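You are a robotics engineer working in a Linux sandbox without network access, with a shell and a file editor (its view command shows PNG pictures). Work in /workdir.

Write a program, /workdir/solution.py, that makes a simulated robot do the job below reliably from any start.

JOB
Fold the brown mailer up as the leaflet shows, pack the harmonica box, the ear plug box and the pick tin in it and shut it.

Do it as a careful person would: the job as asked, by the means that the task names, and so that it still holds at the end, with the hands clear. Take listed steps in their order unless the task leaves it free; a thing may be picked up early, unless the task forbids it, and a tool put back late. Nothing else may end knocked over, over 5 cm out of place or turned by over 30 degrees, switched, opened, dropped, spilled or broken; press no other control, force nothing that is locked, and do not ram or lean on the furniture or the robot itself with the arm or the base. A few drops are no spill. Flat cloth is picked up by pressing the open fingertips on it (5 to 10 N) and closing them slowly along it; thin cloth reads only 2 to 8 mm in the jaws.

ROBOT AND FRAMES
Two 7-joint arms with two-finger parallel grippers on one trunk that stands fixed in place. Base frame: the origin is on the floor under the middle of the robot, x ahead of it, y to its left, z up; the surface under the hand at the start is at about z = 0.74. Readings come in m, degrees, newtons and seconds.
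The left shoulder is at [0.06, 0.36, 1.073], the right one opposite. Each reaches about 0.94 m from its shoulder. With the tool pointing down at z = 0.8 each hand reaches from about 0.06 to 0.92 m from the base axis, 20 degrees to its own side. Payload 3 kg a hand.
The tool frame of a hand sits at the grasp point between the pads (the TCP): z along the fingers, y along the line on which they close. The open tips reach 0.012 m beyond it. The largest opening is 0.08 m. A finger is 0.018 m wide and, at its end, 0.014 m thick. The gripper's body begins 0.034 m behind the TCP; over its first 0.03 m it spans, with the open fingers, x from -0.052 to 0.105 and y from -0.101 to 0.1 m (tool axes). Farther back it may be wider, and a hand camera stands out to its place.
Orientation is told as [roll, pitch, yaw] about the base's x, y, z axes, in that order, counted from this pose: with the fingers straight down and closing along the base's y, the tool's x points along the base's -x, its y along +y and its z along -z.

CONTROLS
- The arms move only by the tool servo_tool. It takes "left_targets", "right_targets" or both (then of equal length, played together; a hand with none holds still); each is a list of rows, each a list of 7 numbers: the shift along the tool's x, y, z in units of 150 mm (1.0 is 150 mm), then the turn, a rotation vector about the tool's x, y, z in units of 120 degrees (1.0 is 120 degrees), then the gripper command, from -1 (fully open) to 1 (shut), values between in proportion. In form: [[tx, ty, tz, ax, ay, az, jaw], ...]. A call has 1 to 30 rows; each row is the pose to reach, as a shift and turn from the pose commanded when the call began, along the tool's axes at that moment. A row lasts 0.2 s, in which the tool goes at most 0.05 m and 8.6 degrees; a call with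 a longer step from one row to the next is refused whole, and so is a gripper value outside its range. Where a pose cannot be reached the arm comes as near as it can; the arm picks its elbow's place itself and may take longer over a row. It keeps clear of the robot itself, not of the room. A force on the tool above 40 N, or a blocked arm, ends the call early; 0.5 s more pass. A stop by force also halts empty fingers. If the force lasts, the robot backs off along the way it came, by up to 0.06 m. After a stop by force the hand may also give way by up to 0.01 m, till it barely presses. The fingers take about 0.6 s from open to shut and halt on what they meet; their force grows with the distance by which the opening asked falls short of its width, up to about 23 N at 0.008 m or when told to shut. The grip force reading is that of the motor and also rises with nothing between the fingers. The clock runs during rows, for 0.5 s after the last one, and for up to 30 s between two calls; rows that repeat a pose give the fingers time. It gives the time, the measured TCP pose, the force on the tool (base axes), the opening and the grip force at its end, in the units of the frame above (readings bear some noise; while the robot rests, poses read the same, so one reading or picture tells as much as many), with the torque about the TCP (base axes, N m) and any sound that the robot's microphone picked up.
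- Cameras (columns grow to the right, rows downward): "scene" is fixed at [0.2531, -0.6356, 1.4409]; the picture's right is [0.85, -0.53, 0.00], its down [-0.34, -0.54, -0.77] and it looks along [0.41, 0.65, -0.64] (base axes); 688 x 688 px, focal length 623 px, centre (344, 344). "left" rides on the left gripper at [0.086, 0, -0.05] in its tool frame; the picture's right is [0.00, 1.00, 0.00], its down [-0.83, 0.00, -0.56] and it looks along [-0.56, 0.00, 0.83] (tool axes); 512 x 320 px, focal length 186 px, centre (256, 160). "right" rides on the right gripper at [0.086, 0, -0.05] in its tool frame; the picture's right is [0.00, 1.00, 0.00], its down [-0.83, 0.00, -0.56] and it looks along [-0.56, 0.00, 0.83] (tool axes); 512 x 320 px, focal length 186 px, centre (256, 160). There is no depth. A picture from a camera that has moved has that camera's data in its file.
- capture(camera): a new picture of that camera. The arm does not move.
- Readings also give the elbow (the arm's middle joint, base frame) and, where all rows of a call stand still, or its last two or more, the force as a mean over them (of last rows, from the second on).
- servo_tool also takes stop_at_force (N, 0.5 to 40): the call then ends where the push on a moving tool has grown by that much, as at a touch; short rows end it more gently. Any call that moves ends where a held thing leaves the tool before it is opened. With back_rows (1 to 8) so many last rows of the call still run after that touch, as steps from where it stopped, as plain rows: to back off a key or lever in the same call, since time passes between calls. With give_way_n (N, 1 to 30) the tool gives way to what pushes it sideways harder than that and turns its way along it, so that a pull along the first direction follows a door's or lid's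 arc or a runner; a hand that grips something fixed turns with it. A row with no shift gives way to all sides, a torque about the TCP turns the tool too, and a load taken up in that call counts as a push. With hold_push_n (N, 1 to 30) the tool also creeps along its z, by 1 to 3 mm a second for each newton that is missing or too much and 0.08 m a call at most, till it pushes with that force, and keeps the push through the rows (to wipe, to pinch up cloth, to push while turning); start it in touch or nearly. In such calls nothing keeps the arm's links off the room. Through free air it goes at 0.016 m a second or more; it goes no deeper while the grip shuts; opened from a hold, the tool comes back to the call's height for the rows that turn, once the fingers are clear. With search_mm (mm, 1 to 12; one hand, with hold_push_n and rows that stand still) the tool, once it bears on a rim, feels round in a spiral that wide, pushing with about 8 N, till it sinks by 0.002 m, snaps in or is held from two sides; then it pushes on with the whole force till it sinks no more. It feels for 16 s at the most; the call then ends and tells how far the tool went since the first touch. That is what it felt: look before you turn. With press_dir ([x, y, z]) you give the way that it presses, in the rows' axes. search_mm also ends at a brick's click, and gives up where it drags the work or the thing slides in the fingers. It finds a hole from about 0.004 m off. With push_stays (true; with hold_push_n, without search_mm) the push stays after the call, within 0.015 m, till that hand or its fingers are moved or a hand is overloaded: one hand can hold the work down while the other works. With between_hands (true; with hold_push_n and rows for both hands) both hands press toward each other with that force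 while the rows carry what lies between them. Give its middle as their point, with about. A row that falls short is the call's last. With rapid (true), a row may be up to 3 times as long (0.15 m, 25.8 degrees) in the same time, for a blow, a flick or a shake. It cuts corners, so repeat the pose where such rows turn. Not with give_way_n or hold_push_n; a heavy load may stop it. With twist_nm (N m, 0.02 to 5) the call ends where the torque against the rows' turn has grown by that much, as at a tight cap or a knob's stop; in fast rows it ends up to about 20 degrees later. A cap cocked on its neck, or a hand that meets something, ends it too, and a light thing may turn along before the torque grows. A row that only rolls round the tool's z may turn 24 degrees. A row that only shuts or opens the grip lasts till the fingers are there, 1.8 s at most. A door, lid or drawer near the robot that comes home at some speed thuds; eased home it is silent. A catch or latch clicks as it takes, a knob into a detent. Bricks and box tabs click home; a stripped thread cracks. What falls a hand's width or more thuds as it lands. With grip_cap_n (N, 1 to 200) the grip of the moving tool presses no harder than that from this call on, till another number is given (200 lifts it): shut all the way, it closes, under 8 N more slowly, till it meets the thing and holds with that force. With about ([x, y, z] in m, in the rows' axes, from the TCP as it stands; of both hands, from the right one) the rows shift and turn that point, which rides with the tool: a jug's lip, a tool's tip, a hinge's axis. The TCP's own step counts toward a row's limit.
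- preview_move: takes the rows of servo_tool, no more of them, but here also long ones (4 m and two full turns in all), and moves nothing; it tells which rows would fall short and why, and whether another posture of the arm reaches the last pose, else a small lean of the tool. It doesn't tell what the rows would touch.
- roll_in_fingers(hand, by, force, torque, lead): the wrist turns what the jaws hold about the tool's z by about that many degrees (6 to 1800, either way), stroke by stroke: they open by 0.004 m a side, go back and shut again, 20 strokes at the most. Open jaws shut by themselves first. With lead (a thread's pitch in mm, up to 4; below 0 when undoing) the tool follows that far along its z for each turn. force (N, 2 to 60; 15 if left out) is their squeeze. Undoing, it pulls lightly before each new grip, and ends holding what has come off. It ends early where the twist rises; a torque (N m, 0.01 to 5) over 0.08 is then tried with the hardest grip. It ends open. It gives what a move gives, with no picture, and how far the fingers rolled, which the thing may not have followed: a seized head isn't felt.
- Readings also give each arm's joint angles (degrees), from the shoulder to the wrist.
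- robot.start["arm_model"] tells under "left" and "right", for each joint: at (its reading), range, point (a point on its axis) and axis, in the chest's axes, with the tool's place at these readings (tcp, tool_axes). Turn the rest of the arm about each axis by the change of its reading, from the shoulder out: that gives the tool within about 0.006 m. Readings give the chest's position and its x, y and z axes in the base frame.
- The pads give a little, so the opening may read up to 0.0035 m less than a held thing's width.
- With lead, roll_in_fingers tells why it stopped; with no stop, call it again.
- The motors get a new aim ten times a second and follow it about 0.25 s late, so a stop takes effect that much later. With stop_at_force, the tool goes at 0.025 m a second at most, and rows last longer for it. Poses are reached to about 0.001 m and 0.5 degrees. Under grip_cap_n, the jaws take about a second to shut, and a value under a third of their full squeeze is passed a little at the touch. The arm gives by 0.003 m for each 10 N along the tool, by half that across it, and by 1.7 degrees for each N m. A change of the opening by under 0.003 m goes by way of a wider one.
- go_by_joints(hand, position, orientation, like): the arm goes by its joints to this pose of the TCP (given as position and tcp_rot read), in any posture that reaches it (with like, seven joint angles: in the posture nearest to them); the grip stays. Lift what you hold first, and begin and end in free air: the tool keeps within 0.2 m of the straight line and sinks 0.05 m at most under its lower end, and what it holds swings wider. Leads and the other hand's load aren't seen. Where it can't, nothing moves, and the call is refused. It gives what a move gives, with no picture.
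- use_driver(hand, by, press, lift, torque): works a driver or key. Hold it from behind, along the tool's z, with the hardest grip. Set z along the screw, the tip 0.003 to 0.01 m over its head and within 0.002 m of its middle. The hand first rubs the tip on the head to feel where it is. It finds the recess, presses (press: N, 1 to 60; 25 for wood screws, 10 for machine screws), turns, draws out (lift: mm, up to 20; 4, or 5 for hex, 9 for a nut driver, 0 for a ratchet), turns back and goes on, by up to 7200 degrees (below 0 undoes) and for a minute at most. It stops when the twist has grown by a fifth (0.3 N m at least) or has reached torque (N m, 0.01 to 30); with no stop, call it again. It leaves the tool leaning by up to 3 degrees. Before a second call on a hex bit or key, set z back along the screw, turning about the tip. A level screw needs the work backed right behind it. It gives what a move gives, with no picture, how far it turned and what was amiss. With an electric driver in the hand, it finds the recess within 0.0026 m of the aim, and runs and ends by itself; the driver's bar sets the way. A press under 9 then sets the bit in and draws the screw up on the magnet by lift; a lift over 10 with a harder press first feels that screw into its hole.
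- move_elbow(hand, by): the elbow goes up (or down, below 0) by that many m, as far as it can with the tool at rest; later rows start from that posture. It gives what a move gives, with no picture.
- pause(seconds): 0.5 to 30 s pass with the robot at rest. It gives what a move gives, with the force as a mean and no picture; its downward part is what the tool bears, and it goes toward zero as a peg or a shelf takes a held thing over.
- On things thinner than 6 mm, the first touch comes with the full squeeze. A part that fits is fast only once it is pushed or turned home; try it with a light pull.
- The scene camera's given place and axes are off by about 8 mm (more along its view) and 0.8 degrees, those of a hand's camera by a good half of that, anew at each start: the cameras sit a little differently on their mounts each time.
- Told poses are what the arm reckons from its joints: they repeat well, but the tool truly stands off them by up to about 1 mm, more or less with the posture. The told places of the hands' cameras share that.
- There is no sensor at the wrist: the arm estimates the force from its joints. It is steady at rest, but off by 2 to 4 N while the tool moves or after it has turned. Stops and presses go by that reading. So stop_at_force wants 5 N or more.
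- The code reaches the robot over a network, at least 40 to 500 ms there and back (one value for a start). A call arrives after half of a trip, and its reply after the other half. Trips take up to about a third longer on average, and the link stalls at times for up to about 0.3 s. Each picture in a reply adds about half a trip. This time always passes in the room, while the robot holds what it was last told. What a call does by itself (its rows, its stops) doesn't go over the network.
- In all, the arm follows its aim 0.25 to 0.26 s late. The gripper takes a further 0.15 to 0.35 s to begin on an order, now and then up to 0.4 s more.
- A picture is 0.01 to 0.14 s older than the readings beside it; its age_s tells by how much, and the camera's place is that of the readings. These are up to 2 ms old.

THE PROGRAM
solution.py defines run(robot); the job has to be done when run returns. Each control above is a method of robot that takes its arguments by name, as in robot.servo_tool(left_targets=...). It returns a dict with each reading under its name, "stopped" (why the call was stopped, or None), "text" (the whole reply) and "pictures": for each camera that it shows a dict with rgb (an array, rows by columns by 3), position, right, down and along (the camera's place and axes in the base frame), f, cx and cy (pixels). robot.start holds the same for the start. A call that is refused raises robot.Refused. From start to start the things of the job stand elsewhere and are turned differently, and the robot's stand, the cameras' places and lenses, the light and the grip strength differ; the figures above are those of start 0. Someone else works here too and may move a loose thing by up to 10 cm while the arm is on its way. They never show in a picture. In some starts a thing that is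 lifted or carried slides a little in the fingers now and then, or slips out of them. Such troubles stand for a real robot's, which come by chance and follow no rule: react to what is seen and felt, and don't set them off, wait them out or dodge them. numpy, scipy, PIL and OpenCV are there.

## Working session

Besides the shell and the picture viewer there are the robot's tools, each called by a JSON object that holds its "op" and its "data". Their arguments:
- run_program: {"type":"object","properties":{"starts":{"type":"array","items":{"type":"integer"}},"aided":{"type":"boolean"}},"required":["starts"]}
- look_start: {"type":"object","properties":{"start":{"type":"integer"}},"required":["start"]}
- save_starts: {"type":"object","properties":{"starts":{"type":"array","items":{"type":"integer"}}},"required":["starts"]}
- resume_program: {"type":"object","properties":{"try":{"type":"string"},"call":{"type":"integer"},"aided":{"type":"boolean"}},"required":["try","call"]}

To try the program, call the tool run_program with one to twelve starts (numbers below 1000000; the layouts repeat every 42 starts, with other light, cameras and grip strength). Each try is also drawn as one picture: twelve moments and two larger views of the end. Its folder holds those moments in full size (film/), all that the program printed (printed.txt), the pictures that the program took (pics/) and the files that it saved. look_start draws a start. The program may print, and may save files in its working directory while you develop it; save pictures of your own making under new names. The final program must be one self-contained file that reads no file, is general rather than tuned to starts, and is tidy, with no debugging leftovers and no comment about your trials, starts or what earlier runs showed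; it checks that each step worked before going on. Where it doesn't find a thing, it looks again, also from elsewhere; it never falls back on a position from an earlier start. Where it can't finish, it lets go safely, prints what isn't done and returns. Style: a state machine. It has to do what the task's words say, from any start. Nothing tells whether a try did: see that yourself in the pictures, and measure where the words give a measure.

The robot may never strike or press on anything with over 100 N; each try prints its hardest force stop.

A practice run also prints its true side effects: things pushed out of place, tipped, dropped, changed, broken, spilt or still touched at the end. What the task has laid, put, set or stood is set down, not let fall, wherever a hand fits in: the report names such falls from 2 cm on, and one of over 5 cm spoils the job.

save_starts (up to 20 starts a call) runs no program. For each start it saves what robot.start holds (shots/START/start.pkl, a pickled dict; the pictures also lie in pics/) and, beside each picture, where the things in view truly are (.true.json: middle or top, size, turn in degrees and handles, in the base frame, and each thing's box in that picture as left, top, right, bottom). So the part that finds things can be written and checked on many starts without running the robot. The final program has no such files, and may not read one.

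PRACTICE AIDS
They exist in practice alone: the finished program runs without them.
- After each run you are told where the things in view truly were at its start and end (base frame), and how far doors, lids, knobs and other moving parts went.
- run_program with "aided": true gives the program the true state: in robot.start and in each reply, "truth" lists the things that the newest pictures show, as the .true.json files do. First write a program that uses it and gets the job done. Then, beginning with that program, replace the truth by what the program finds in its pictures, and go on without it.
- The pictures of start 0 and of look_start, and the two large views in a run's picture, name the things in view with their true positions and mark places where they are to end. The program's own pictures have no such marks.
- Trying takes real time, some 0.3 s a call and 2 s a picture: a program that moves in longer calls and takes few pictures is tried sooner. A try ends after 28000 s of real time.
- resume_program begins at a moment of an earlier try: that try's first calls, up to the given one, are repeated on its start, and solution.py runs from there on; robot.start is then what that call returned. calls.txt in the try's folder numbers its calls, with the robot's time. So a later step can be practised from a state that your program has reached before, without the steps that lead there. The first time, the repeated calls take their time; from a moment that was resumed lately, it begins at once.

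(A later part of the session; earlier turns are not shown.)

```bash
cd /workdir && cat dev/base.py && cat dev/m.py
```

```text
import numpy as np, pickle, re
from scipy.spatial.transform import Rotation as Rot
np.set_printoptions(precision=4,suppress=True,linewidth=200)
R0=np.diag([-1.,1.,-1.])
HANDS=('left','right')
def rot_of(rpy): return Rot.from_euler('xyz',rpy,degrees=True).as_matrix()@R0
def rpy_of(R): return Rot.from_matrix(R@R0.T).as_euler('xyz',degrees=True)
def rvec(R): return Rot.from_matrix(R).as_rotvec()
def rmat(v): return Rot.from_rotvec(v).as_matrix()
def rx(d): return rmat([np.radians(d),0,0])
def ry(d): return rmat([0,np.radians(d),0])
def rz(d): return rmat([0,0,np.radians(d)])
def sind(a): return np.sin(np.radians(a))
def cosd(a): return np.cos(np.radians(a))
MID_YAW={'left':-65.,'right':80.}
def split(h,R):
    z=-R[:,2]; a=np.cross([0,0,1],z); n=np.linalg.norm(a); tilt=a/n*np.arctan2(n,z[2]) if n>1e-9 else a
    Z=rmat(-tilt)@R@R0; yaw=np.degrees(np.arctan2(Z[1,0],Z[0,0]))
    return np.array([*np.degrees(tilt[:2]),(yaw-MID_YAW[h]+180)%360-180+MID_YAW[h]])
def join(o): return rmat(np.radians([o[0],o[1],0]))@rz(o[2])@R0
def turn(h,Ra,Rb):
    oa,ob=split(h,Ra),split(h,Rb); Rs=[join(oa+(ob-oa)*u) for u in np.linspace(0,1,5)]
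    return 4*max(np.degrees(np.linalg.norm(rvec(a.T@b))) for a,b in zip(Rs,Rs[1:]))
class Way:
    """A waypoint: TCP (mm, base frame), tool axes, jaw gap (mm), mm per row."""
    def __init__(s,p=None,R=None,gap=None,v=40.,w=8.,rows=1):
        s.p=None if p is None else np.array(p,float); s.R=R; s.gap=gap; s.v=v; s.w=w; s.rows=rows
class Arms:
    def __init__(s,robot):
        s.r=robot; s.last=dict(robot.start); s.p={}; s.R={}; s.gap={}; s.cov={}; s.T={}; s.n=0; s.con={}; s.shot=lambda tag:None
        for h in HANDS:
            s.sync(h); s.gap[h]=float(np.clip(s.last[h+'_grip_width']*1000,0,80))
        s.note(robot.start)
    def note(s,rep):
        s.last.update(rep)
        for x in rep.get('contacts','').replace(' box','').replace(' plug','').replace(' tin','').split():
            k,f=x.split(':'); s.con[k]=max(s.con.get(k,-99),float(f))
        for t in (rep.get('truth') or []): s.T[t['name']]=t
    def contacts(s): o=' '.join(f'{k}:{f:.0f}' for k,f in s.con.items()); s.con={}; return o
    def meas(s,h): return np.array(s.last[h+'_position'])*1000,rot_of(s.last[h+'_tcp_rot'])
    def force(s,h): return np.array(s.last[h+'_wrist_force'])
    NOISE=np.diag([.55**2]*3+[np.radians(.15)**2]*3)
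    def sync(s,h): s.p[h],s.R[h]=s.meas(h); s.cov[h]=2*s.NOISE
    def track(s,h,p,R,free):
        F=np.eye(6); F[:3,3:]=np.cross(np.eye(3),s.p[h]-p)
        s.cov[h]=F@s.cov[h]@F.T+s.NOISE*0.003; s.p[h],s.R[h]=p,R
        pm,Rm=s.meas(h); e=np.r_[pm-p,rvec(Rm@R.T)]
        if free and np.linalg.norm(e[:3])>2.5: print('RESYNC',h,f1(e[:3]),f0(s.force(h)),s.contacts()); s.sync(h)
        elif free:
            K=s.cov[h]@np.linalg.inv(s.cov[h]+s.NOISE); d=K@e
            s.p[h]=p+d[:3]; s.R[h]=rmat(d[3:])@R; s.cov[h]=(np.eye(6)-K)@s.cov[h]
    def rows(s,P):
        rows={h:[] for h in P}; cur={h:(s.p[h],s.R[h],s.gap[h]) for h in P}
        for i in range(max(len(x) for x in P.values())):
            nxt={}; k=1
            for h,x in P.items():
                w=x[i] if i<len(x) and x[i] is not None else Way()
                nxt[h]=tuple(c if n is None else n for c,n in zip(cur[h],(w.p,w.R,w.gap)))
                k=max(k,w.rows,int(np.ceil(max(np.linalg.norm(nxt[h][0]-cur[h][0])/w.v,turn(h,cur[h][1],nxt[h][1])/w.w)-1e-6)))
            for h in P:
                (p0,Ra,g0),(p1,Rb,g1)=cur[h],nxt[h]; oa,ob=split(h,Ra),split(h,Rb)
                rows[h]+=[(p0+(p1-p0)*j/k,join(oa+(ob-oa)*j/k),g1) for j in range(1,k+1)]
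            cur=nxt
        return rows
    def move(s,left=None,right=None,free=False,jolts=3,**kw):
        P={h:x for h,x in zip(HANDS,(left,right)) if x}
        rows=s.rows(P)
        while any(rows.values()):
            args={h+'_targets':[[*map(float,s.R[h].T@(p-s.p[h])/150),*map(float,np.degrees(rvec(s.R[h].T@R))/120),float(1-g/40)] for p,R,g in x[:30]] for h,x in rows.items()}
            rep=s.r.servo_tool(**args,**kw); s.note(rep); s.n+=1
            extra=[l for l in rep['text'].split('\n') if not l.startswith(('t:','left_','right_','chest','left joints','right joints','stops so far'))]
            if extra: print('NOTE',s.n,[e.replace('out of reach, approached as far as the arm can','OOR').replace('the force on the tool passed its limit at','').split('(the read')[0][:110] for e in extra])
            if 'out of reach' in rep['text']:
                if max(map(float,re.findall(r'short by ([\d.]+) m',rep['text'])))>.004: raise SystemExit
            if not rep['stopped']:
                for h,x in rows.items():
                    p,R,s.gap[h]=x[:30][-1]; s.track(h,p,R,free)
                rows={h:x[30:] for h,x in rows.items()}; continue
            jolts-=1
            if jolts<0: print('BLOCKED',s.contacts()); s.shot('X'); raise SystemExit
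            k=max(0,int(re.search(r'row (\d+)',rep['stopped'])[1])-2)
            rest={h:rows[h][k:] if h in rows else [(s.p[h],s.R[h],s.gap[h])] for h in HANDS}
            for h in (HANDS if 'force' in rep['stopped'] else rows): s.sync(h)
            act=[h for h in HANDS if h in rows or np.linalg.norm(rest[h][0][0]-s.p[h])>1.5]
            back=s.rows({h:[Way(*rest[h][0],v=1.2,w=1)] for h in act}); n=max(map(len,rest.values()))
            rows={h:back[h]+(rest[h]+rest[h][-1:]*n)[1:n] for h in act}
        return rep
    def go(s,h,*ways,**kw): return s.move(**{h:list(ways)},**kw)
    def swing_to(s,h,w,like):
        s.note(s.r.go_by_joints(hand=h,position=(w.p/1000).tolist(),orientation=rpy_of(w.R).tolist(),like=list(map(float,like)))); s.n+=1; s.sync(h)
    def snap(s,cam,name=None):
        rep=s.r.capture(camera=cam); s.note(rep); s.n+=1
        return rep['pictures'][cam]
    def pause(s,t): s.note(s.r.pause(seconds=t)); s.n+=1
SH={'front wall':'FW','back wall':'BW','lid':'LID','tuck flap':'TF','left front ear':'LFE','left back ear':'LBE','right front ear':'RFE','right back ear':'RBE','left outer wall':'LO','left wall top':'LT','left inner wall':'LI','right outer wall':'RO','right wall top':'RT','right inner wall':'RI','left lid wing':'LW','right lid wing':'RW'}
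def angs(A,allz=False):
    T={t['name']:t for t in A.last.get('truth',[])}
    o=' '.join(f"{v}={T['brown mailer '+k]['now']:.0f}" for k,v in SH.items() if 'brown mailer '+k in T and (allz or abs(T['brown mailer '+k]['now'])>1.5))
    m=T.get('brown mailer')
    return o+(f" | {m['centre'][0]*1000:.0f} {m['centre'][1]*1000:.0f} {m['centre'][2]*1000:.0f} y{m['yaw']+90:.0f} t{m['tilt']}" if m else '')
def frame(A):
    c=np.array(A.T['brown mailer']['centre'])*1000; c[2]=740
    return c,rz(A.T['brown mailer']['yaw']+90)
def f1(v): return ' '.join(f'{x:.1f}' for x in v)
def f0(v): return ' '.join(f'{x:.0f}' for x in v)
def log(A,tag='',hands='lr'):
    o=f"{A.n} {tag} t={A.last['t']:.0f}"
    for h in HANDS:
        if h[0] in hands: o+=f" {h[0].upper()} e[{f1(A.meas(h)[0]-A.p[h])}] F[{f0(A.force(h))}] w{A.last[h+'_grip_width']*1000:.0f}"
    a=angs(A,True); T=dict(x.split('=') for x in a.split(' |')[0].split()); old=getattr(A,'seen',{})
    ch=' '.join(f'{k}={v}' for k,v in T.items() if abs(int(v)-old.get(k,0))>1.5); old.update({k:int(v) for k,v in T.items() if abs(int(v)-old.get(k,0))>1.5}); A.seen=old
    j=''.join(f" {h[0]}j6={A.last[h+'_joint angles'][5]:.0f}" for h in HANDS if A.last[h+'_joint angles'][5]<8)
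    print(o,'::',ch,'|'+a.split('|')[-1] if '|' in a else '',j,A.contacts()); A.shot(tag)
import builtins
_lf=open('log.txt','w')
def print(*a,**k): builtins.print(*a,**k,file=_lf,flush=True)
class Rec:
    def __init__(s,r): s._r=r; s.start=r.start; s.Refused=r.Refused; s._f=open('rec.pkl','wb'); s._w('start',{},r.start)
    def _w(s,n,k,rep): pickle.dump((n,k,{a:b for a,b in rep.items() if a!='pictures'}),s._f); s._f.flush()
    def __getattr__(s,n):
        def f(**k):
            rep=getattr(s._r,n)(**k); s._w(n,k,rep); return rep
        return f
def campose(p,R): return np.array(p)-R@np.array([86,0,-50.])
PIV={'FW':(-49,0),'BW':(49,0),'LO':(0,88.2),'LT':(0,161.3),'LI':(0,168.1),'RO':(0,-88.2),'RT':(0,-161.3),'RI':(0,-168.1)}
def frame(A):
    T={t['name']:t for t in A.last['truth']}; P=[];Q=[]
    for k,v in SH.items():
        t=T.get('brown mailer '+k)
        if t and v in PIV and 'pivot' in t and t['pivot'][2]<.745 and not (v[1]=='I' and t['now']>5): P.append(complex(*PIV[v])); Q.append(complex(*t['pivot'][:2])*1000)
    if len(P)<3:
        c=np.array(A.T['brown mailer']['centre'])*1000; c[2]=740
        return c,rz(A.T['brown mailer']['yaw']+90)
    P,Q=np.array(P),np.array(Q); r=((Q-Q.mean())*(P-P.mean()).conj()).sum(); r/=abs(r); c=Q.mean()-r*P.mean()
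    return np.array([c.real,c.imag,740]),rz(np.degrees(np.angle(r)))
def side(s,lean,cam=1): return rx(-s*lean)@rz(90*s*cam)@R0
def tips(gap): return np.array([(x,f*(gap/2+y),12.) for f in (1,-1) for x in(-8.7,8.7) for y in(0,13.5)])
def unit(a): return np.array([cosd(a),sind(a)])
def hand(sd): return 'left' if sd>0 else 'right'
def span(a,b,step): return np.linspace(a,b,2+int(abs(b-a)/step))
STAGES=['look0','front','place','back1','back2','back3','ears_r','ears_l','nudge','wall_l','wall_r','wing_r','wing_l','lid_back','turn','pack','close']
class Job:
    def __init__(s,robot):
        s.A=A=Arms(Rec(robot)); s.robot=robot
        if 'brown mailer' in A.T: s.locate()
    def locate(s):
        A=s.A; T={}
        for c in ('right','left','scene'):
            A.snap(c); T.update({t['name']:t for t in A.last['truth']})
        A.last['truth']=list(T.values()); s.c,s.M=frame(A); log(A,'loc','')
    def peek(s): k=s.c,s.M; s.locate(); s.c,s.M=k
    def ang(s,n): return s.A.T['brown mailer '+{v:k for k,v in SH.items()}[n]]['now']
    def way(s,p,R,at=(0,0,12),gap=None,**k):
        return Way(s.c+s.M@(np.array(p,float)-R@np.array(at,float)),s.M@R,gap,**k)
    def low(s,p,R,gap,**k):
        dz=(tips(gap)@R.T)[:,2].min()-(R@[0,0,12.])[2]
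        return s.way((p[0],p[1],p[2]-dz),R,gap=gap,**k)
    def by(s,h,d,**k): return Way(s.A.p[h]+s.M@np.array(d,float),**k)
    def up(s,h,dz=130): s.A.go(h,s.by(h,(0,0,10),v=5),s.by(h,(0,0,dz),v=30),free=True)
    def lag(s,h): return s.M.T@(s.A.meas(h)[0]-s.A.p[h])
    def park(s,sd,R=None): s.A.go(hand(sd),s.way((-70 if sd<0 else 10,sd*240,190),side(sd,15,-1) if R is None else R),free=True)
    def look(s,h='left',p=(-60,80,170)):
        Rd=ry(30)@R0; s.A.go(h,Way(campose(s.c+s.M@p,Rd),Rd),free=True); s.A.snap(h); s.locate(); print(angs(s.A,True))
    def look0(s): s.A.swing_to('right',Way([450,-150,1020],rz(90)@R0),[-48, -45, 70, 139, 45, 68, -96]); s.look()
    def fw(s,sd,a,r=0,gap=None,tilt=None,dz=0,phi=0,**k):
        y,lean,r0=s.gs; R=ry((a if tilt is None else tilt)-90)@side(sd,lean,-1); H=np.array([49,0,1.5]); r+=r0
        p=np.array([-49-r*cosd(a),sd*y,1.5+r*sind(a)+dz])
        return s.way(H+ry(phi)@(p-H),ry(phi)@R,gap=gap,**k)
    def carry(s,sd,*goals):
        W=[]; a=np.degrees(np.arctan2(s.M[1,0],s.M[0,0])); q=np.array([*s.c[:2],a])
        for g in goals:
            for u in np.linspace(0,1,2+int(max(np.linalg.norm((g-q)[:2])/12,abs(g[2]-q[2])/3)))[1:]:
                v=q+(g-q)*u; s.c=np.array([*v[:2],s.c[2]]); s.M=rz(v[2]); W.append(s.fw(sd,s.f,dz=1))
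            q=np.array(g,float)
        s.A.go(hand(sd),*W,s.fw(sd,s.f)); log(s.A,'carried',hand(sd)[0]); s.locate()
    def place(s):
        s.A.go('left',s.way((0,300,200),rz(-120)@R0),free=True)
        s.off=np.array(s.A.T.get('folded blue baby shirt',{'centre':[.545,-.295]})['centre'][:2])*1000-[545,-295]
        s.carry(-1,np.array([*(s.off+[492,260]),0]))
    def hold(s,h,x,y,R,gap,z=3,depth=8,via=None):
        s.A.go(h,s.low((x,y,z+110) if via is None else via,R,gap),s.low((x,y,z+8),R,gap,v=25),free=True)
        w=s.low((x,y,z-depth),R,gap,v=1.5); w.p[0]-=depth*.25
        s.A.go(h,s.low((x,y,z+1.5),R,gap,v=3),w); log(s.A,'hold',h[0])
    def front(s,itf=4,top=120):
        A=s.A; h='right'
        s.hold('left',18,48,ry(20)@rz(-179)@R0,50)
        R=side(-1,22,-1); at=(-np.sign(R[2,0])*8.7,np.sign(R[0,1])*12.8,12)
        y=-15; P=lambda x,z,**k:s.way((-49-x,y,z),R,at=at,gap=0,**k)
        L=73.4; z=1.3
        A.go(h,s.way((-135,-190,130),R,gap=0),s.way((-135,-100,50),R),P(L+9,30),P(L+9,6,v=15),free=True)
        A.go(h,P(L+7,3.5,v=3),P(L+3,z,v=1),P(L-itf,z,v=1)); log(A,'touch')
        r=L-itf; y+=s.lag(h)[1]
        arc=lambda a,r,dz=0,**k:P(r*cosd(a)+1.5*sind(a),dz+1.5+r*sind(a)-1.5*cosd(a),**k)
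        A.go(h,*[arc(a,r-a/25,z) for a in np.linspace(0,36,16)]); log(A,'lift')
        A.go(h,arc(36,L+8,z,v=5),P(L+9,20,v=10),free=True); y=-80; s.locate()
        A.go(h,P(L+9,20),P(L+7,3,v=6),P(L-5,3,v=2),*[P((L-3)*cosd(a+12),3+(L-3)*(sind(a+12)-sind(12))) for a in np.linspace(0,33,10)]); log(A,'lift2')
        A.go(h,arc(55,L,-14,v=5),arc(70,L,-16,v=6),*[arc(a,56,v=7) for a in np.linspace(90,top,5)]); A.pause(4); log(A,'over')
        A.go(h,*[arc(a,58,v=10) for a in np.linspace(top,90,4)],P(70,60,v=10),P(70,100,v=20),free=True); log(A,'rel'); s.locate()
        s.grip(-1,least=62); s.up('left'); s.locate()
    def grip(s,sd,gs=(64,22,48),least=87):
        s.gs=gs; A=s.A; h=hand(sd); s.locate(); a=s.ang('FW'); s.f=t=max(min(a,87),least)
        w=s.fw(sd,a,0,50,t,v=15)
        A.go(h,Way(w.p-w.R[:,2]*60,w.R,50),w,free=True)
        A.go(h,s.fw(sd,a,0,22,t,rows=2),s.fw(sd,t,0,12,v=6,rows=3),s.fw(sd,t,0,0,rows=2)); log(A,'grip',h[0]); s.locate()
    def ungrip(s,sd):
        s.A.go(hand(sd),Way(gap=50,rows=3),s.fw(sd,s.f,60,v=15),free=True)
    def swing(s,sd,a,dz=-5):
        s.A.go(hand(sd),*[s.fw(sd,a,dz=dz,v=6) for a in span(s.f,a,6)]); s.f=a; log(s.A,f'fw{a}',hand(sd)[0])
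    def roll(s,o,sd,t,pivot=135,**k):
        w=s.fw(o,s.f); H=s.c+s.M@[0,-sd*pivot,0]; Q=s.M@rx(sd*t)@s.M.T
        return Way(H+Q@(w.p-H),Q@w.R,w=3,**k)
    def back1(s,top=66):
        A=s.A
        s.hold('left',98,62,ry(20)@rx(-18)@rz(-179)@R0,0,depth=6)
        f=lambda p:s.f-p*.48
        A.go('right',*[s.fw(-1,f(p),phi=p,v=8) for p in span(0,top,6)]); A.pause(5); log(A,'swung')
        A.go('right',*[s.fw(-1,f(p),phi=p,v=10) for p in span(top,38,6)]); log(A,'eased')
        A.go('left',s.by('left',(0,0,10),v=5),s.by('left',(0,20,90),v=30),s.by('left',(-40,200,150)),free=True)
        A.go('right',*[s.fw(-1,f(p),phi=p,v=10 if p>3 else 3) for p in span(38,0,6)]); log(A,'down'); s.locate()
    def back2(s,top=142):
        A=s.A; h='left'
        R=rz(8)@side(1,55,1); b=s.ang('BW')
        P=lambda b,y=55,n=22,r=195,**k:s.way((49+r*cosd(b)+n*sind(b),y,1.5+r*sind(b)-n*cosd(b)),R,gap=0,**k)
        A.go(h,s.way((150,220,150),R,gap=0),P(b,130,20),P(b,85,34,v=15),P(b,55,34,v=10),P(b+3,v=10),P(45,v=15),free=True); b=45; log(A,'under')
        s.ungrip(-1)
        s.locate(); s.hold('right',0,-182,side(-1,20,-1),56,depth=9); s.locate()
        for b0,b1 in ((b,60),(60,90),(90,top)):
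            A.go(h,*[P(b,r=np.interp(b,[30,90],[195,183]),v=20) for b in span(b0,b1,8)]); log(A,f'b{b1}')
        A.pause(3); A.go(h,*[P(b,r=183,v=30) for b in span(top,66,10)],P(66,200,r=183),free=True); log(A,'rel')
    def back3(s,top=157):
        A=s.A; h='left'; s.locate(); Y=rz(-172)@R0
        def P(b,lean,r=58,**k): return s.way((49+r*cosd(b)+1.5*sind(b),20,1.5+r*sind(b)-1.5*cosd(b)),ry(lean)@Y,at=(-8.7,0,12),gap=0,**k)
        A.go(h,s.way((170,240,190),rz(-40)@R0),s.way((190,200,150),ry(10)@Y),s.way((180,20,62),ry(15)@Y),free=True); log(A,'behind')
        A.go(h,P(90,20,v=20),P(110,20,v=10),P(135,5,v=8)); log(A,'b135')
        A.go(h,*[P(b,0,v=3) for b in span(140,top,6)]); A.pause(7); log(A,'over')
        A.go(h,P(135,0,v=8),P(110,15,v=12),P(90,20,v=12),s.way((150,20,80),ry(15)@Y,v=15),s.way((160,240,190),rz(-120)@R0),free=True); log(A,'rel')
    def back_ear(s,sd,top,wing=False):
        A=s.A; h=hand(sd); R=side(sd,75,1); s.locate(); sg=np.sign(R[0,1])
        z,yh,rr=(125,77.2,[52,46,38]) if wing else (43,84.8,[37,33,27]); back=z/np.tan(np.radians(s.ang('BW')))
        def Q(x,y,g,dz=0,**k): return s.way((x,sd*y,z+dz),R,at=(0,sg*g/2,12),gap=g,**k)
        def P(e,**k):
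            rho=np.interp(e,[0,90,150],rr); xh=49+back*np.interp(e,[60,100],[0,.7])
            return Q(xh-rho*sind(e)-np.interp(e,[85,110],[0,13.5]),yh+rho*cosd(e),np.interp(e,[0,65],[64,0]),**k)
        x0=49+1.2*back+(12 if wing else 30); y0=yh+rr[0]
        A.go(h,s.way((-40,sd*220,190),side(sd,15,-1)),s.way((-30,sd*220,190),side(sd,15,1)),Q(30,190,64,60),Q(x0,y0+35,64,v=25),Q(x0,y0-5,64,v=10),free=True); log(A,'behind',h[0])
        for a,b in ((0,60),(60,120),(120,top)):
            A.go(h,*[P(e,v=8) for e in span(a,b,12)]); log(A,f'e{b}',h[0])
        A.pause(8 if wing else 5); A.go(h,*[P(e,v=10) for e in span(top,95,15)],Q(0,125,0,v=12),Q(-10,200,0,60),free=True); log(A,'rel',h[0])
    def front_ear(s,sd,top=124,lean=20):
        A=s.A; h=hand(sd); R=side(sd,lean,-1); s.locate()
        P=lambda e,rho=33,z=42,**k:s.way((-49+rho*sind(e),sd*(84.8+rho*cosd(e)),z),R,gap=0,**k)
        A.go(h,P(-55,45,110),P(-55,45,v=20),free=True)
        for a,b in ((-30,60),(60,100),(100,top)):
            A.go(h,*[P(e,v=8) for e in np.linspace(a,b,5)]); log(A,f'ear{b}',h[0])
        A.pause(6); A.go(h,P(100,v=8),P(70,v=8),P(40,v=8),P(30,40,110,v=20),free=True); log(A,'rel',h[0])
    def swap(s,sd,gs=(57,32,54)):
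        old=s.gs; f=s.f; s.park(sd); s.grip(sd,gs); s.gs,s.f,g=old,f,s.f; s.ungrip(-sd); s.gs,s.f=gs,g
    def ears_r(s):
        s.park(1); s.grip(1); s.up('right',110); s.swing(1,87); s.front_ear(-1,120); s.back_ear(-1,155)
    def ears_l(s):
        s.swap(-1); s.swing(-1,87); s.front_ear(1,120); s.back_ear(1,155)
    def nudge(s):
        A=s.A; h='left'; s.locate(); b=68; R=side(1,60,1)
        P=lambda b,y=55,n=22,r=183,**k:s.way((49+r*cosd(b)+n*sind(b),y,1.5+r*sind(b)-n*cosd(b)),R,gap=0,**k)
        A.go(h,P(b,200,35),P(b,n=35,v=25),free=True)
        A.go(h,*[P(b,v=12) for b in span(b,93,8)]); log(A,'pushed')
        A.go(h,P(88,v=3),P(80,v=15),P(80,200),free=True); log(A,'rel'); s.park(1,R0)
    def wall(s,sd,x=0,pivot=135):
        A=s.A; h=hand(sd); o=hand(-sd); s.locate(); s.tx=x
        def L(q,gap=0,**k): return s.way((x,sd*q[0],q[1]),rx(-sd*28)@R0,at=(0,-sd*(gap/2+13.5 if gap else 12.8),12),gap=gap,**k)
        A.go(h,L((262,150)),L((262,32),v=25),free=True)
        w=s.fw(-sd,s.f); H=s.c+s.M@[0,-sd*pivot,0]
        T=lambda t,**k:Way(H+s.M@rx(sd*t)@s.M.T@(w.p-H),s.M@rx(sd*t)@s.M.T@w.R,**k)
        A.go(o,T(0),T(16,w=3)); log(A,'raised')
        A.go(h,L((218,32),v=10)); log(A,'under')
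        A.go(o,T(0,w=3),s.fw(-sd,s.f,dz=-5,v=2)); log(A,'lowered')
        A.go(h,*[L((88.2+151*cosd(a)-9,151*sind(a)-18),g,v=10) for a,g in ((28,0),(36,0),(45,10),(55,20),(65,34),(75,34),(86,34))]); log(A,'upright',h[0])
        s.swing(-sd,90); s.locate()
        LT=lambda b,r:np.array([88.2,74.6])+r*unit(90+b)+1.5*unit(b)
        A.go(h,L((94,108),34,v=8),*[L(LT(b,33),34,v=4) for b in span(0,100,14)]); log(A,'rolled',h[0])
        A.go(h,*[s.top(sd,z,g,l,v=3,w=4,rows=3) for z,l,g in ((55,22,34),(50,14,32),(44,6,30),(38,0,28),(38,0,20))]); log(A,'down',h[0])
        A.go(h,*[s.top(sd,z,g,rows=4) for z,g in ((41,15),(44,12),(47,9),(50,6))],Way(gap=0,rows=2)); log(A,'wedge',h[0])
        A.go(h,s.top(sd,44,0,v=3),s.top(sd,44,13,rows=3)); log(A,'loose',h[0])
    def top(s,sd,z,g,lean=0,**k): return s.way((s.tx,sd*89.7,z),rx(-sd*lean)@R0,at=(0,sd*max(g,9)/2,12),gap=g,**k)
    def press(s,sd):
        A=s.A; h=hand(sd)
        A.go(h,s.top(sd,31,0,v=4,rows=3),grip_cap_n=200); log(A,'pinch',h[0])
        for z in (26,23,21,19.5):
            rep=A.go(h,s.top(sd,z,0,v=1.5)); log(A,f'z{z}',h[0])
            if 'click' in rep['text']: break
        A.go(h,s.top(sd,29,0,v=3)); log(A,'locked',h[0])
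    def untop(s,sd): s.A.go(hand(sd),Way(gap=30,rows=3),s.top(sd,110,30,v=20),free=True)
    def lock(s,sd): s.A.go(hand(sd),s.top(sd,35,13,v=3)); s.press(sd); s.untop(sd)
    def wall_l(s): s.wall(1,-8); s.lock(1)
    def wall_r(s): s.swing(-1,87); s.swap(1,(50,35,55)); s.swing(1,87); s.park(-1,R0); s.wall(-1,-8,pivot=90); s.lock(-1)
    def wing(s,sd,gap=17):
        A=s.A; h=hand(sd); R=side(sd,80,-1); s.locate(); sg=-np.sign(R[0,1]); z=127
        def Q(x,y,dz=0,**k): return s.way((x,sd*y,z+dz),R,at=(0,sg*40,12),gap=80,**k)
        def P(e,**k):
            rho=np.interp(e,[0,90,150],[50,46,38])
            return Q(np.interp(e,[80,130],[48,56])-rho*sind(e)+np.interp(e,[80,100],[13.5,0]),77.2+rho*cosd(e),**k)
        A.go(h,s.way((20,sd*200,170),side(sd,40,-1),gap=80),Q(88,170),Q(88,127,v=15),free=True); log(A,'behind',h[0]); s.peek()
        for a,b in ((0,60),(60,125)):
            A.go(h,*[P(e,v=12) for e in span(a,b,12)]); log(A,f'e{b}',h[0])
        A.go(h,*[s.way((46,sd*y,z),R,gap=g,rows=2) for y,g in ((52,60),(46,40),(43,28),(43,gap))]); log(A,'pinched',h[0]); A.pause(8); s.peek()
        A.go(h,Way(gap=80,rows=2),s.way((15,sd*43,z),R,v=12),s.way((15,sd*150,z),R,v=25),free=True); log(A,'rel',h[0]); s.peek()
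    def wing_r(s): s.swing(1,87); s.wing(-1)
    def wing_l(s): s.swap(-1,(28,3,52)); s.swing(-1,87); s.wing(1)
    def lid_back(s,top=-120):
        A=s.A; h='left'; s.locate(); H=np.array([49,1.5])+73.1*unit(86)
        def P(l,al=90,r=49,gap=None,**k):
            p=H+94.5*unit(90+l)+r*unit(al); return s.way((p[0],36,p[1]),ry(90-al)@side(1,24,-1),gap=gap,**k)
        A.go(h,s.way((0,240,260),side(1,15,0)),s.way((50,160,290),side(1,22,-1),gap=70),P(0,r=100),P(0,v=20),free=True)
        A.go(h,P(0,gap=0,rows=2)); log(A,'flap')
        for a,b in ((0,-45),(-45,-90),(-90,top)): A.go(h,*[P(l,v=15) for l in span(a,b,9)]); log(A,f'l{b}')
        A.pause(6); log(A,'tilt')
        A.go(h,*[P(l,v=15) for l in span(top,-80,9)]); A.go(h,P(-80,gap=50,rows=2),P(-80,r=130,v=20),s.way((140,250,220),side(1,22,-1)),free=True); log(A,'rel')
    def turn(s): s.carry(-1,np.array([*(s.off+[510,200]),85])); s.ungrip(-1); s.A.go('right',s.by('right',(-60,0,90)),free=True)
    def item(s,name,x,y,long_x,base,grab=9):
        A=s.A; h='right'; t=A.T[name]; L,W,Ht={'harmonica box':(106,32,22),'ear plug box':(68,48,18),'pick tin':(61,37,17)}[name]
        c=np.array(t['centre'])*1000; yw=(t['yaw']+45)%180-45; R=rz(yw)@R0
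        T=lambda z,g=None,**k:Way([c[0],c[1],740+z+12],R,g,**k)
        if L<70 and c[0]-s.off[0]+102*abs(sind(yw))>700:
            R=rz(yw-90 if yw>45 else yw+90)@R0
            A.go(h,T(150,80),T(Ht+12),T(Ht-grab,v=8),free=True); A.go(h,T(Ht-grab,0,rows=2),T(Ht,v=5)); c=c+[-60,10,0]; R=rz(90)@R0
            A.go(h,T(Ht),T(Ht-grab,v=4),Way(gap=80,rows=2),T(100)); R=R0
        A.go(h,T(150,W+22),free=True); s.peek(); c=np.array(A.T[name]['centre'])*1000
        A.go(h,T(Ht+12),T(Ht-grab,v=8),free=True); A.go(h,T(Ht-grab,0,rows=2),T(Ht,v=5),T(150)); A.pause(1); print(A.force(h)); log(A,'picked','r')
        Rp=R0 if long_x else rz(-90)@R0; z=max(32,base+Ht-grab+1) if long_x else 42
        A.go(h,s.way((x,y,150),Rp),free=True); s.locate(); A.go(h,s.way((x,y,95),Rp),s.way((x,y,z),Rp,v=10)); log(A,'in','r')
        A.go(h,Way(gap=W+7,rows=3),s.way((x,y,60),Rp,v=10),s.way((x,y,150),Rp),free=True); s.peek()
        print(name,f0(s.M.T@(np.array(A.T[name]['centre'])*1000-s.c)))
    def pack(s):
        s.item('ear plug box',4,21,True,3); s.item('pick tin',4,-28,True,3); s.item('harmonica box',-8,0,False,21)
    def touch(s,p,n,R,gap,**k):
        n=np.array(n,float); d=((tips(gap)-[0,0,12])@R.T@n).min()
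        return s.way(np.array(p)-d*n,R,gap=gap,**k)
    def close(s):
        A=s.A; s.locate(); H=np.array([48,74.6]); xz=lambda v,y=0:np.array([v[0],y,v[1]])
        Lp=lambda l,lean=65,r=76,n=0,**k:s.touch(xz(H+r*unit(90+l)+(1.5+n)*unit(l),15),xz(unit(l)),ry(lean)@R0,60,**k)
        Rr=ry(-80)@rz(180)@R0
        Rp=lambda x,z,**k:s.touch((x,-15,z),(-1,0,0),Rr,60,**k)
        Fp=lambda l,ps,r=38,n=0,**k:s.touch(xz(H+94.5*unit(90+l)+r*unit(270-ps)+(1.5+n)*unit(180-ps),-15),xz(unit(180-ps)),Rr,60,**k)
        A.move(left=[s.way((200,0,220),ry(20)@R0),Lp(-97,75,160),Lp(-97,75,86,v=15)],right=[s.way((-150,0,150),ry(-20)@rz(90)@R0),Rp(-90,100),Rp(-41,92,v=15)],free=True); A.go('right',Rp(-41,84,v=4),Rp(-41,77.5,v=1.5),Rp(-37,77.5,v=1.5)); log(A,'ready')
        for a,b in ((-97,-45),(-45,0),(0,22),(22,38)): A.go('left',*[Lp(l,np.interp(l,[-40,30],[75,65]),np.interp(l,[-70,-30],[86,76]),v=12) for l in span(a,b,8)]); log(A,f'l{b}'); s.peek()
        A.pause(3); A.go('right',Rp(-38,85,v=3),Rp(-100,88,v=20),Rp(-100,150),Fp(38,88,50,v=20),*[Fp(38,p,np.interp(p,[5,75],[34,50]),v=8) for p in span(75,5,12)]); log(A,'tucked'); s.peek()
        ls=span(38,61,3); A.move(left=[Lp(l) for l in ls],right=[Fp(l,5,np.interp(l,[40,61],[34,24])) for l in ls]); log(A,'entered')
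        A.go('right',Rp(-70,100,v=10),Rp(-130,130),free=True); log(A,'left'); s.peek()
        A.go('left',*[Lp(l,np.interp(l,[61,75],[65,20]),v=4) for l in span(61,86,4)]); log(A,'l86')
        for n in (0,-3,-6): A.go('left',Lp(90,20,n=n,v=1.5)); log(A,f'n{n}','l'); s.peek()
        A.pause(6); A.go('left',Lp(90,20,n=10,v=3),Lp(90,20,r=20,n=100),free=True); log(A,'done'); A.pause(3); s.peek(); print(angs(A,True))
def run(robot):
    J=Job(robot); A=J.A; ST={}
    if STATE:
        import base64; d=pickle.loads(base64.b64decode(STATE)); A.p,A.R,A.gap=d['arms']; J.__dict__.update(d['job'])
    exec(EXTRA)
    for n in STAGES[STAGES.index(FROM):STAGES.index(TO)+1]:
        ST[n]=pickle.dumps(dict(n=A.n,arms=(A.p,A.R,A.gap),job={k:v for k,v in J.__dict__.items() if k not in('A','robot')})); pickle.dump(ST,open('state.pkl','wb'))
        print('--',n,A.n); getattr(J,n)()
STATE=EXTRA=''
```

```bash
cd /workdir && cat src/*.py && cat dev/vt.py tmp/t1.py
```

```text
"""Fold the brown mailer, pack the three things in it and shut it.

Lengths are in mm and angles in degrees.  The mailer's own frame lies on the table under the
middle of its floor: X points to the lid, Y to the left.  A side is +1 (left) or -1 (right).
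"""
import re
from collections import namedtuple

import cv2
import numpy as np
from scipy.optimize import least_squares
from scipy.spatial.transform import Rotation

TABLE = 740.0
HANDS = ('left', 'right')
LEFT, RIGHT = 1, -1
DOWN = np.diag([-1.0, 1.0, -1.0])       # tool axes with the fingers straight down
TIP = np.array([0.0, 0.0, 12.0])        # middle of the fingertips in the tool frame


# ---------------------------------------------------------------- geometry

def sind(a):
    return np.sin(np.radians(a))


def cosd(a):
    return np.cos(np.radians(a))


def unit(a):
    return np.array([cosd(a), sind(a)])


def wrap(a, middle=0.0, period=360.0):
    return (a - middle + period / 2) % period - period / 2 + middle


def turn_by(vector):
    return cv2.Rodrigues(np.radians(np.asarray(vector, float)))[0]


def turn_of(matrix):
    return Rotation.from_matrix(matrix).as_rotvec(degrees=True)


def rx(a):
    return turn_by((a, 0, 0))


def ry(a):
    return turn_by((0, a, 0))


def rz(a):
    return turn_by((0, 0, a))


def span(a, b, step):
    """Values from a to b, both included, at most step apart."""
    return np.linspace(a, b, 2 + int(abs(b - a) / step))


def corners(low, high):
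    return np.array([(x, y, z) for x in (low[0], high[0]) for y in (low[1], high[1])
                     for z in (low[2], high[2])], float)


def hand_on(side):
    return 'left' if side == LEFT else 'right'


def hand_boxes(gap):
    """The hand as boxes (low and high corner) in its tool frame; the first four are fingers."""
    g = gap / 2
    return np.array([
        [(-9, g, -7), (9, g + 14, 12)], [(-9, -g - 14, -7), (9, -g, 12)],
        [(-11, g + 5, -36), (11, g + 26, -7)], [(-11, -g - 26, -36), (11, -g - 5, -7)],
        [(-24, -103, -108), (24, 103, -34)],        # body
        [(-52, -16, -86), (-24, 16, -45)],          # block behind the body
        [(67, -14, -69), (105, 14, -31)],           # camera
        [(-44, -44, -290), (44, 44, -108)]], float)  # last link


# ---------------------------------------------------------------- the mailer

Panel = namedtuple('Panel', 'parent crease outline')


def both_halves(half):
    return half + [(x, -y) for x, y in half[::-1]]


def blank_panels():
    """The flat blank.  A panel folds up by a right-handed turn about its crease."""
    panels = {
        'floor': Panel(None, None, both_halves([(-49, 88.2), (49, 88.2)])),
        'front': Panel('floor', [(-49, -84.8), (-49, 84.8)], both_halves(
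            [(-112, 3), (-116, 9), (-122.4, 11), (-122.4, 84.8), (-49, 84.8)])),
        'back': Panel('floor', [(49, 84.8), (49, -84.8)],
                      both_halves([(49, 84.8), (122.1, 84.8)])),
        'lid': Panel('back', [(122.1, 77.2), (122.1, -77.2)],
                     both_halves([(122.1, 77.2), (216.6, 77.2)])),
        'flap': Panel('lid', [(216.6, 72), (216.6, -72)],
                      both_halves([(216.6, 72), (257, 72), (267, 70), (275, 65), (280, 57),
                                   (282, 47)]))}
    ear = [(52.5, 84.8), (52.5, 125), (56, 129), (104, 129), (119, 104), (119.5, 84.8)]
    left_side = {
        'front ear': ('front', 84.8, -119.5, -52.5, [(-x, y) for x, y in ear[::-1]]),
        'back ear': ('back', 84.8, 52.5, 119.5, ear),
        'wing': ('lid', 77.2, 126, 209, [(126, 77.2), (133, 100), (146, 121), (165, 140.5),
                                         (186, 140.5), (209, 77.2)]),
        'outer': ('floor', 88.2, -49, 49,
                  [(-50.5, 88.2), (-50.5, 161.3), (50.5, 161.3), (50.5, 88.2)]),
        'top': ('outer', 161.3, -46, 46, [(-46, 161.3), (-46, 168.1), (46, 168.1), (46, 161.3)]),
        'inner': ('top', 168.1, -46, 46,
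                  [(-46, 168.1), (-43, 239.3), (-11, 239.3), (-9, 242), (9, 242), (11, 239.3),
                   (43, 239.3), (46, 168.1)])}
    for side in (LEFT, RIGHT):
        for name, (parent, y, x0, x1, outline) in left_side.items():
            prefix = hand_on(side) + ' '
            panels[prefix + name] = Panel(parent if parent in panels else prefix + parent,
                                          [(x0, side * y), (x1, side * y)][::side],
                                          [(px, side * py) for px, py in outline][::side])
    return panels


PANELS = blank_panels()
NAMES = list(PANELS)
SLOTS = [[(x, side * y) for x, y in ((-11, 79.2), (11, 79.2), (11, 83.6), (-11, 83.6))][::side]
         for side in (LEFT, RIGHT)]
POSE = ['x', 'y', 'yaw', 'z', 'roll', 'pitch']


class Blank:
    """Which panel covers each spot of the flat blank, and points along its cuts and creases."""
    SCALE, BORDER = 4, 300

    def __init__(self):
        self.map = np.full((2 * self.SCALE * self.BORDER,) * 2, 255, np.uint8)
        loops = [(i, panel.outline) for i, panel in enumerate(PANELS.values())]
        for label, loop in loops + [(255, slot) for slot in SLOTS]:
            cells = np.round((np.array(loop)[:, ::-1] + self.BORDER) * self.SCALE)
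            cv2.fillPoly(self.map, [cells.astype(np.int32)], label)
        rows = []
        for i, loop in loops + [(0, slot) for slot in SLOTS]:
            for a, b in zip(loop, loop[1:] + loop[:1]):
                for p, along in self.points_on(a, b):
                    if self.panel_at(p + 0.8 * np.array([-along[1], along[0]])) == 255:
                        rows += [(i, 0, *p, z, *along, 0) for z in (-1.5, 1.5)]
        for i, panel in list(enumerate(PANELS.values()))[1:]:
            for p, along in self.points_on(*panel.crease):
                rows += [(i, 1, *p, z, *along, 0) for z in (-1.5, 1.5)]
        rows = np.array(rows)
        self.panel, self.on_crease = rows[:, 0].astype(int), rows[:, 1] > 0
        self.points, self.along = rows[:, 2:5], rows[:, 5:]
        self.across = np.cross([0, 0, 1], self.along)

    @staticmethod
    def points_on(a, b, step=5.0):
        a, b = np.array(a, float), np.array(b, float)
        length = np.linalg.norm(b - a)
        count = int(round(length / step))
        return [(a + (b - a) * (k + 0.5) / count, (b - a) / length) for k in range(count)]

    def panel_at(self, p):
        cell = np.clip(np.round((p + self.BORDER) * self.SCALE), 0, len(self.map) - 1).astype(int)
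        return self.map[cell[..., 0], cell[..., 1]]

    @staticmethod
    def frames(state):
        """Turn and shift of each panel, from the flat blank to the base frame."""
        turns = [rz(state['yaw']) @ turn_by((state['roll'], state['pitch'], 0))]
        shifts = [np.array([state['x'], state['y'], TABLE + 1.5 + state['z']])]
        for name in NAMES[1:]:
            parent = NAMES.index(PANELS[name].parent)
            a, b = (np.array([*end, 0.0]) for end in PANELS[name].crease)
            turns.append(turns[parent] @ turn_by(np.sign(b - a) * state[name]))
            shifts.append(shifts[parent] + (turns[parent] - turns[-1]) @ a)
        return np.array(turns), np.array(shifts)

    def edges(self, state):
        """The edge points and their directions in the base frame, and which of them are sharp."""
        turns, shifts = self.frames(state)
        fold = np.array([0.0] + [state[name] for name in NAMES[1:]])[self.panel]
        half = np.clip(fold, -130, 130) / 2 * self.on_crease
        depth = self.points[:, 2] / np.where(self.points[:, 2] * half > 0, cosd(half), 1)
        flat = self.points + self.across * (depth * sind(half))[:, None]
        flat[:, 2] = depth * cosd(half)
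        return (np.einsum('nij,nj->ni', turns[self.panel], flat) + shifts[self.panel],
                np.einsum('nij,nj->ni', turns[self.panel], self.along),
                ~self.on_crease | (abs(fold) > 25))

    def hides(self, state, eye, points):
        """Which of the points the card hides from the eye."""
        hidden = np.zeros(len(points), bool)
        for i, (turn, shift) in enumerate(zip(*self.frames(state))):
            e, p = (eye - shift) @ turn, (points - shift) @ turn
            behind = p[:, 2] * e[2] < 0
            p = p[behind]
            crossing = p + (e - p) * (p[:, 2] / (p[:, 2] - e[2]))[:, None]
            hidden[behind] |= self.panel_at(crossing[:, :2]) == i
        return hidden


BLANK = Blank()


# ---------------------------------------------------------------- seeing

MOUNT = {hand: [f'{hand} camera {k}' for k in ('x', 'y', 'z', 'rx', 'ry', 'rz', 'lens', 'k1')]
         for hand in HANDS}
MOUNT_DOUBT = (4, 4, 4, 0.5, 0.5, 0.5, 1.0, 1.0)
# Brightness, warmth and yellowness of a log colour, each scaled to the grain of a picture.
CHANNELS = np.float32([[15, 15, 15], [80, 0, -80], [-73, 140, -67]])
Fit = namedtuple('Fit', 'state doubt support')


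class View:
    """A picture from a hand camera, with the places of both hands at that moment."""

    def __init__(self, hand, picture, hands):
        self.hand, self.hands = hand, hands
        self.rgb = np.asarray(picture['rgb'])
        self.eye = np.array(picture['position']) * 1000
        self.axes = np.array([picture[k] for k in ('right', 'down', 'along')]).T
        self.focal, self.middle = picture['f'], np.array([picture['cx'], picture['cy']]) - 0.5
        self.size = np.array(self.rgb.shape[1::-1])
        self.colour = cv2.GaussianBlur(self.rgb.astype(np.float32), (0, 0), 0.6) + 8

    def camera(self, state):
        """Place, axes and focal length, corrected by what is known of the camera's mount."""
        fix = np.array([state[k] for k in MOUNT[self.hand]])
        return (self.eye + self.axes @ fix[:3], self.axes @ turn_by(fix[3:6]),
                self.focal * (1 + fix[6] / 100))

    def project(self, state, points):
        eye, axes, focal = self.camera(state)
        p = (points - eye) @ axes
        q = p[..., :2] / np.maximum(p[..., 2:], 1e-3)
        q = q * (1 + state[self.hand + ' camera k1'] / 100 * np.minimum((q * q).sum(-1, keepdims=True), 4))
        return self.middle + focal * q

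    def shows(self, state, points):
        """Which of the points lie in the picture and not behind a hand."""
        eye, axes, _ = self.camera(state)
        pixel = self.project(state, points)
        seen = ((pixel > 4) & (pixel < self.size - 5)).all(1) & ((points - eye) @ axes[:, 2] > 25)
        for hand, (tcp, tool, gap) in self.hands.items():
            e, ray = (eye - tcp) @ tool, (points[seen] - eye) @ tool + 1e-9
            boxes = hand_boxes(gap)[:4 if hand == self.hand else None] + [[-3], [3]]
            reach = (boxes[:, :, None] - e) / ray
            enter, leave = reach.min(1).max(2), reach.max(1).min(2)
            seen[seen] = ~((enter < leave) & (enter < 1) & (leave > 0)).any(0)
        return seen

    def steps_near(self, pixel, tangent, reach=30):
        """Sharp colour steps beside edge points: offsets in pixels, and strengths from 0 to 1."""
        normal = tangent[:, ::-1] * [-1, 1]
        offsets = np.arange(-reach - 2, reach + 3)
        grid = (pixel[:, None, None] + normal[:, None, None] * offsets[:, None, None]
                + tangent[:, None, None] * np.linspace(-3, 3, 5)[:, None]).astype(np.float32)
        patch = cv2.remap(self.colour, grid.reshape(len(pixel), -1, 2), None, cv2.INTER_LINEAR,
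                          borderMode=cv2.BORDER_REPLICATE).reshape(*grid.shape[:3], 3)
        line = patch.mean(2)
        level = cv2.blur(line, (7, 1))[:, 1:-1]
        across = np.linalg.norm(((line[:, 2:] - line[:, :-2]) / level) @ CHANNELS.T, axis=2)
        along = np.linalg.norm(((patch[:, 1:-1, -1] - patch[:, 1:-1, 0]) / level) @ CHANNELS.T,
                               axis=2) / 3
        before, here, after = across[:, :-2], across[:, 1:-1], across[:, 2:]
        floor = cv2.erode(across, np.ones((1, 7))) + 0.7 * along
        height = np.maximum(across - floor, 0)[:, 1:-1] * ((here > before) & (here >= after))
        shift = 0.5 * (after - before) / np.maximum(2 * here - before - after, 1e-3)
        rival = 0.3 * cv2.dilate(height, np.ones((1, 9))) + 2.0
        strength = height ** 2 / (height ** 2 + rival ** 2)
        best = np.argsort(-strength, axis=1)[:, :10]
        return (np.take_along_axis(offsets[2:-2] + np.clip(shift, -0.5, 0.5), best, 1),
                np.take_along_axis(strength, best, 1))


def edge_evidence(views, state, keys):
    """For each edge point in view: its panel, how the keys move it, and the steps beside it."""
    points, along, sharp = BLANK.edges(state)
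    nudged = [{**state, key: state[key] + 0.1} for key in keys]
    moved = [points if 'camera' in key else BLANK.edges(other)[0]
             for key, other in zip(keys, nudged)]
    parts = [(np.zeros(0, int), np.zeros((0, len(keys))), np.zeros((0, 10)), np.zeros((0, 10)))]
    for view in views:
        seen = sharp & view.shows(state, points)
        seen[seen] = ~BLANK.hides(state, view.camera(state)[0], points[seen])
        pixel = view.project(state, points)
        tangent = view.project(state, points + along) - pixel
        length = np.linalg.norm(tangent, axis=1, keepdims=True)
        seen &= length[:, 0] > 0.2
        if seen.any():
            pixel, tangent = pixel[seen], tangent[seen] / length[seen]
            normal = tangent[:, ::-1] * [-1, 1]
            slope = [((view.project(other, p[seen]) - pixel) * normal).sum(1) / 0.1
                     for other, p in zip(nudged, moved)]
            parts.append((BLANK.panel[seen], np.reshape(slope, (len(keys), len(pixel))).T,
                          *view.steps_near(pixel, tangent)))
    return [np.concatenate(part) for part in zip(*parts)]


def edge_support(views, state):
    """For each panel, how well a step in the pictures backs each of its edge points in view."""
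    panel, _, offset, strength = edge_evidence(views, state, [])
    backed = (strength * np.exp(-0.5 * (offset / 1.2) ** 2)).max(1, initial=0)
    return {name: backed[panel == i] for i, name in enumerate(NAMES)}


def fit_mailer(views, guess, doubt):
    """Match the model's edges to the pictures.  doubt tells how far each value may be off."""
    keys = list(doubt)
    sigma, prior = np.array([doubt[k] for k in keys]), np.array([guess[k] for k in keys])
    state, values = dict(guess), prior.copy()
    starts = np.random.default_rng(0).normal(size=(12, len(keys))) * sigma * 1.2
    starts[0] = 0
    for blur in (0.6, 0.2, 0.05):
        _, slope, offset, strength = edge_evidence(views, state, keys)
        spread = ((slope * sigma) ** 2).sum(1)
        results = []
        for step in starts:
            for width in blur * 0.7 ** np.arange(10):
                variance = (0.6 + width ** 2 * spread)[:, None]
                near = strength * np.exp(-0.5 * (offset - (slope @ step)[:, None]) ** 2 / variance)
                weight = 0.15 * near / (near.sum(1, keepdims=True) + 0.25) / variance
                normal = (slope.T * weight.sum(1)) @ slope + np.diag(sigma ** -2.0)
                step = np.linalg.solve(normal, slope.T @ (weight * offset).sum(1)
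                                       + (prior - values) / sigma ** 2)
            score = near.max(1, initial=0).sum() - (((values + step - prior) / sigma) ** 2).sum()
            results.append((score, step, normal))
        _, step, normal = max(results, key=lambda result: result[0])
        values += step
        state.update(zip(keys, values))
        starts = starts[:4] * 0.4
    left = np.sqrt(np.diag(np.linalg.inv(normal)))
    return Fit(state, dict(zip(keys, left)), edge_support(views, state))

import sys,os,time; sys.path.insert(0,'/workdir/dev')
os.environ['OPENBLAS_NUM_THREADS']='1'
from tools import *
import tools
np.set_printoptions(precision=2,suppress=True,linewidth=200)
def src(upto='z'): return ''.join(open(f).read() for f in sorted(glob.glob('/workdir/src/*.py')) if os.path.basename(f)[0]<=upto)
exec(compile(src(os.environ.get('UPTO','d')),'sol','exec'))
LONGN={'front':'front wall','back':'back wall','lid':'lid','flap':'tuck flap'}
for h in HANDS: LONGN.update({h+' front ear':h+' front ear',h+' back ear':h+' back ear',h+' wing':h+' lid wing',h+' outer':h+' outer wall',h+' top':h+' wall top',h+' inner':h+' inner wall'})
def zero(): return {k:0. for k in POSE+NAMES[1:]+MOUNT['left']+MOUNT['right']}
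def hands_of(r): return {h:(np.array(r[h+'_position'])*1000,Rotation.from_euler('xyz',r[h+'_tcp_rot'],degrees=True).as_matrix()@DOWN,r[h+'_grip_width']*1000) for h in HANDS}
def true_state(T,fresh=None):
    s=zero(); m=T['brown mailer']; s.update(x=m['centre'][0]*1000,y=m['centre'][1]*1000,yaw=wrap(m['yaw']+90),tilt=m['tilt'])
    for k,n in LONGN.items():
        if 'brown mailer '+n in T: s[k]=T['brown mailer '+n]['now']
    P=[];Q=[]
    for k,n in LONGN.items():
        t=(fresh or T).get('brown mailer '+n)
        if t:
            z=dict(s,x=0,y=0,yaw=0); R,sh=BLANK.frames(z); i=NAMES.index(k); p=R[i]@[*np.mean(PANELS[k].crease,0),0]+sh[i]
            if 'ear' not in k and 'wing' not in k and p[2]<750: P.append(complex(*p[:2])); Q.append(complex(*t['pivot'][:2])*1000)
    if len(P)>2:
        P,Q=np.array(P+[0]),np.array(Q+[complex(s['x'],s['y'])]); r=((Q-Q.mean())*(P-P.mean()).conj()).sum(); r/=abs(r); c=Q.mean()-r*P.mean(); s.update(x=c.real,y=c.imag,yaw=np.degrees(np.angle(r)))
    return s
def groups(run):
    """[(call, [views], truth dict, fresh truth)] for each bunch of captures"""
    run=glob.glob('/workdir/runs/'+run+'*')[0]; R=recs(run); fs=[f for f in sorted(glob.glob(run+'/pics/*.png')) if not os.path.basename(f).startswith('000')]
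    caps=[i for i,(n,k,r) in enumerate(R) if n=='capture']; fs=fs[len(fs)-len(caps):]; F=dict(zip(caps,fs)); last={}; T={}; out=[]
    for i,(n,k,r) in enumerate(R):
        last.update(r); T.update({t['name']:t for t in r.get('truth') or []})
        if n!='capture': continue
        if not out or R[i-1][0]!='capture': out.append([i,[],None,{}])
        out[-1][2]=dict(T); out[-1][3].update({t['name']:t for t in r.get('truth') or []})
        if k['camera']!='scene': v=View(k['camera'],loadpic(F[i]),hands_of(last)); v.file=F[i]; out[-1][1].append(v)
    return out
def overlay(v,st,z=1.9):
    im=cv2.resize(np.clip((v.rgb/255.)**.8*280,0,255).astype('u1'),None,fx=z,fy=z,interpolation=cv2.INTER_CUBIC)
    P,al,sharp=BLANK.edges(st); seen=sharp&v.shows(st,P); seen[seen]=~BLANK.hides(st,v.camera(st)[0],P[seen])
    if not seen.any(): return im
    px=v.project(st,P[seen]); t=v.project(st,(P+al)[seen])-px; t/=np.linalg.norm(t,axis=1,keepdims=True); o,w=v.steps_near(px,t); b=(w*np.exp(-.5*(o/1.2)**2)).max(1)
    for p,k in zip(px,b): cv2.circle(im,tuple(np.round(((p+.5)*z-.5)*16).astype(int)),14,(0,255,0) if k>.35 else (255,0,255),-1,cv2.LINE_AA,4)
    return im
def mount_doubt(*hs): return {k:d for h in hs for k,d in zip(MOUNT[h],MOUNT_DOUBT)}
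def sup(f): a=np.concatenate(list(f.support.values())); return f'{a.mean():.2f}/{len(a)}'
from vt import *
G=groups('054_start10'); print([g[0] for g in G])
V=G[0][1]+G[1][1]; tr=true_state(G[1][2]); g=dict(tr)
for v in V:
    p,R,_=v.hands[v.hand]; print(v.hand,(v.eye-p)@R,turn_of(R.T@v.axes))
t=time.time(); f=fit_mailer(V,g,dict(x=4,y=4,yaw=1.5,**mount_doubt(*HANDS))); print(time.time()-t,sup(f))
for k in f.doubt: print(k,'%.2f +-%.2f'%(f.state[k]-tr[k],f.doubt[k]),end='; ')
sheet([overlay(v,f.state) for v in V[:4]],2)
```

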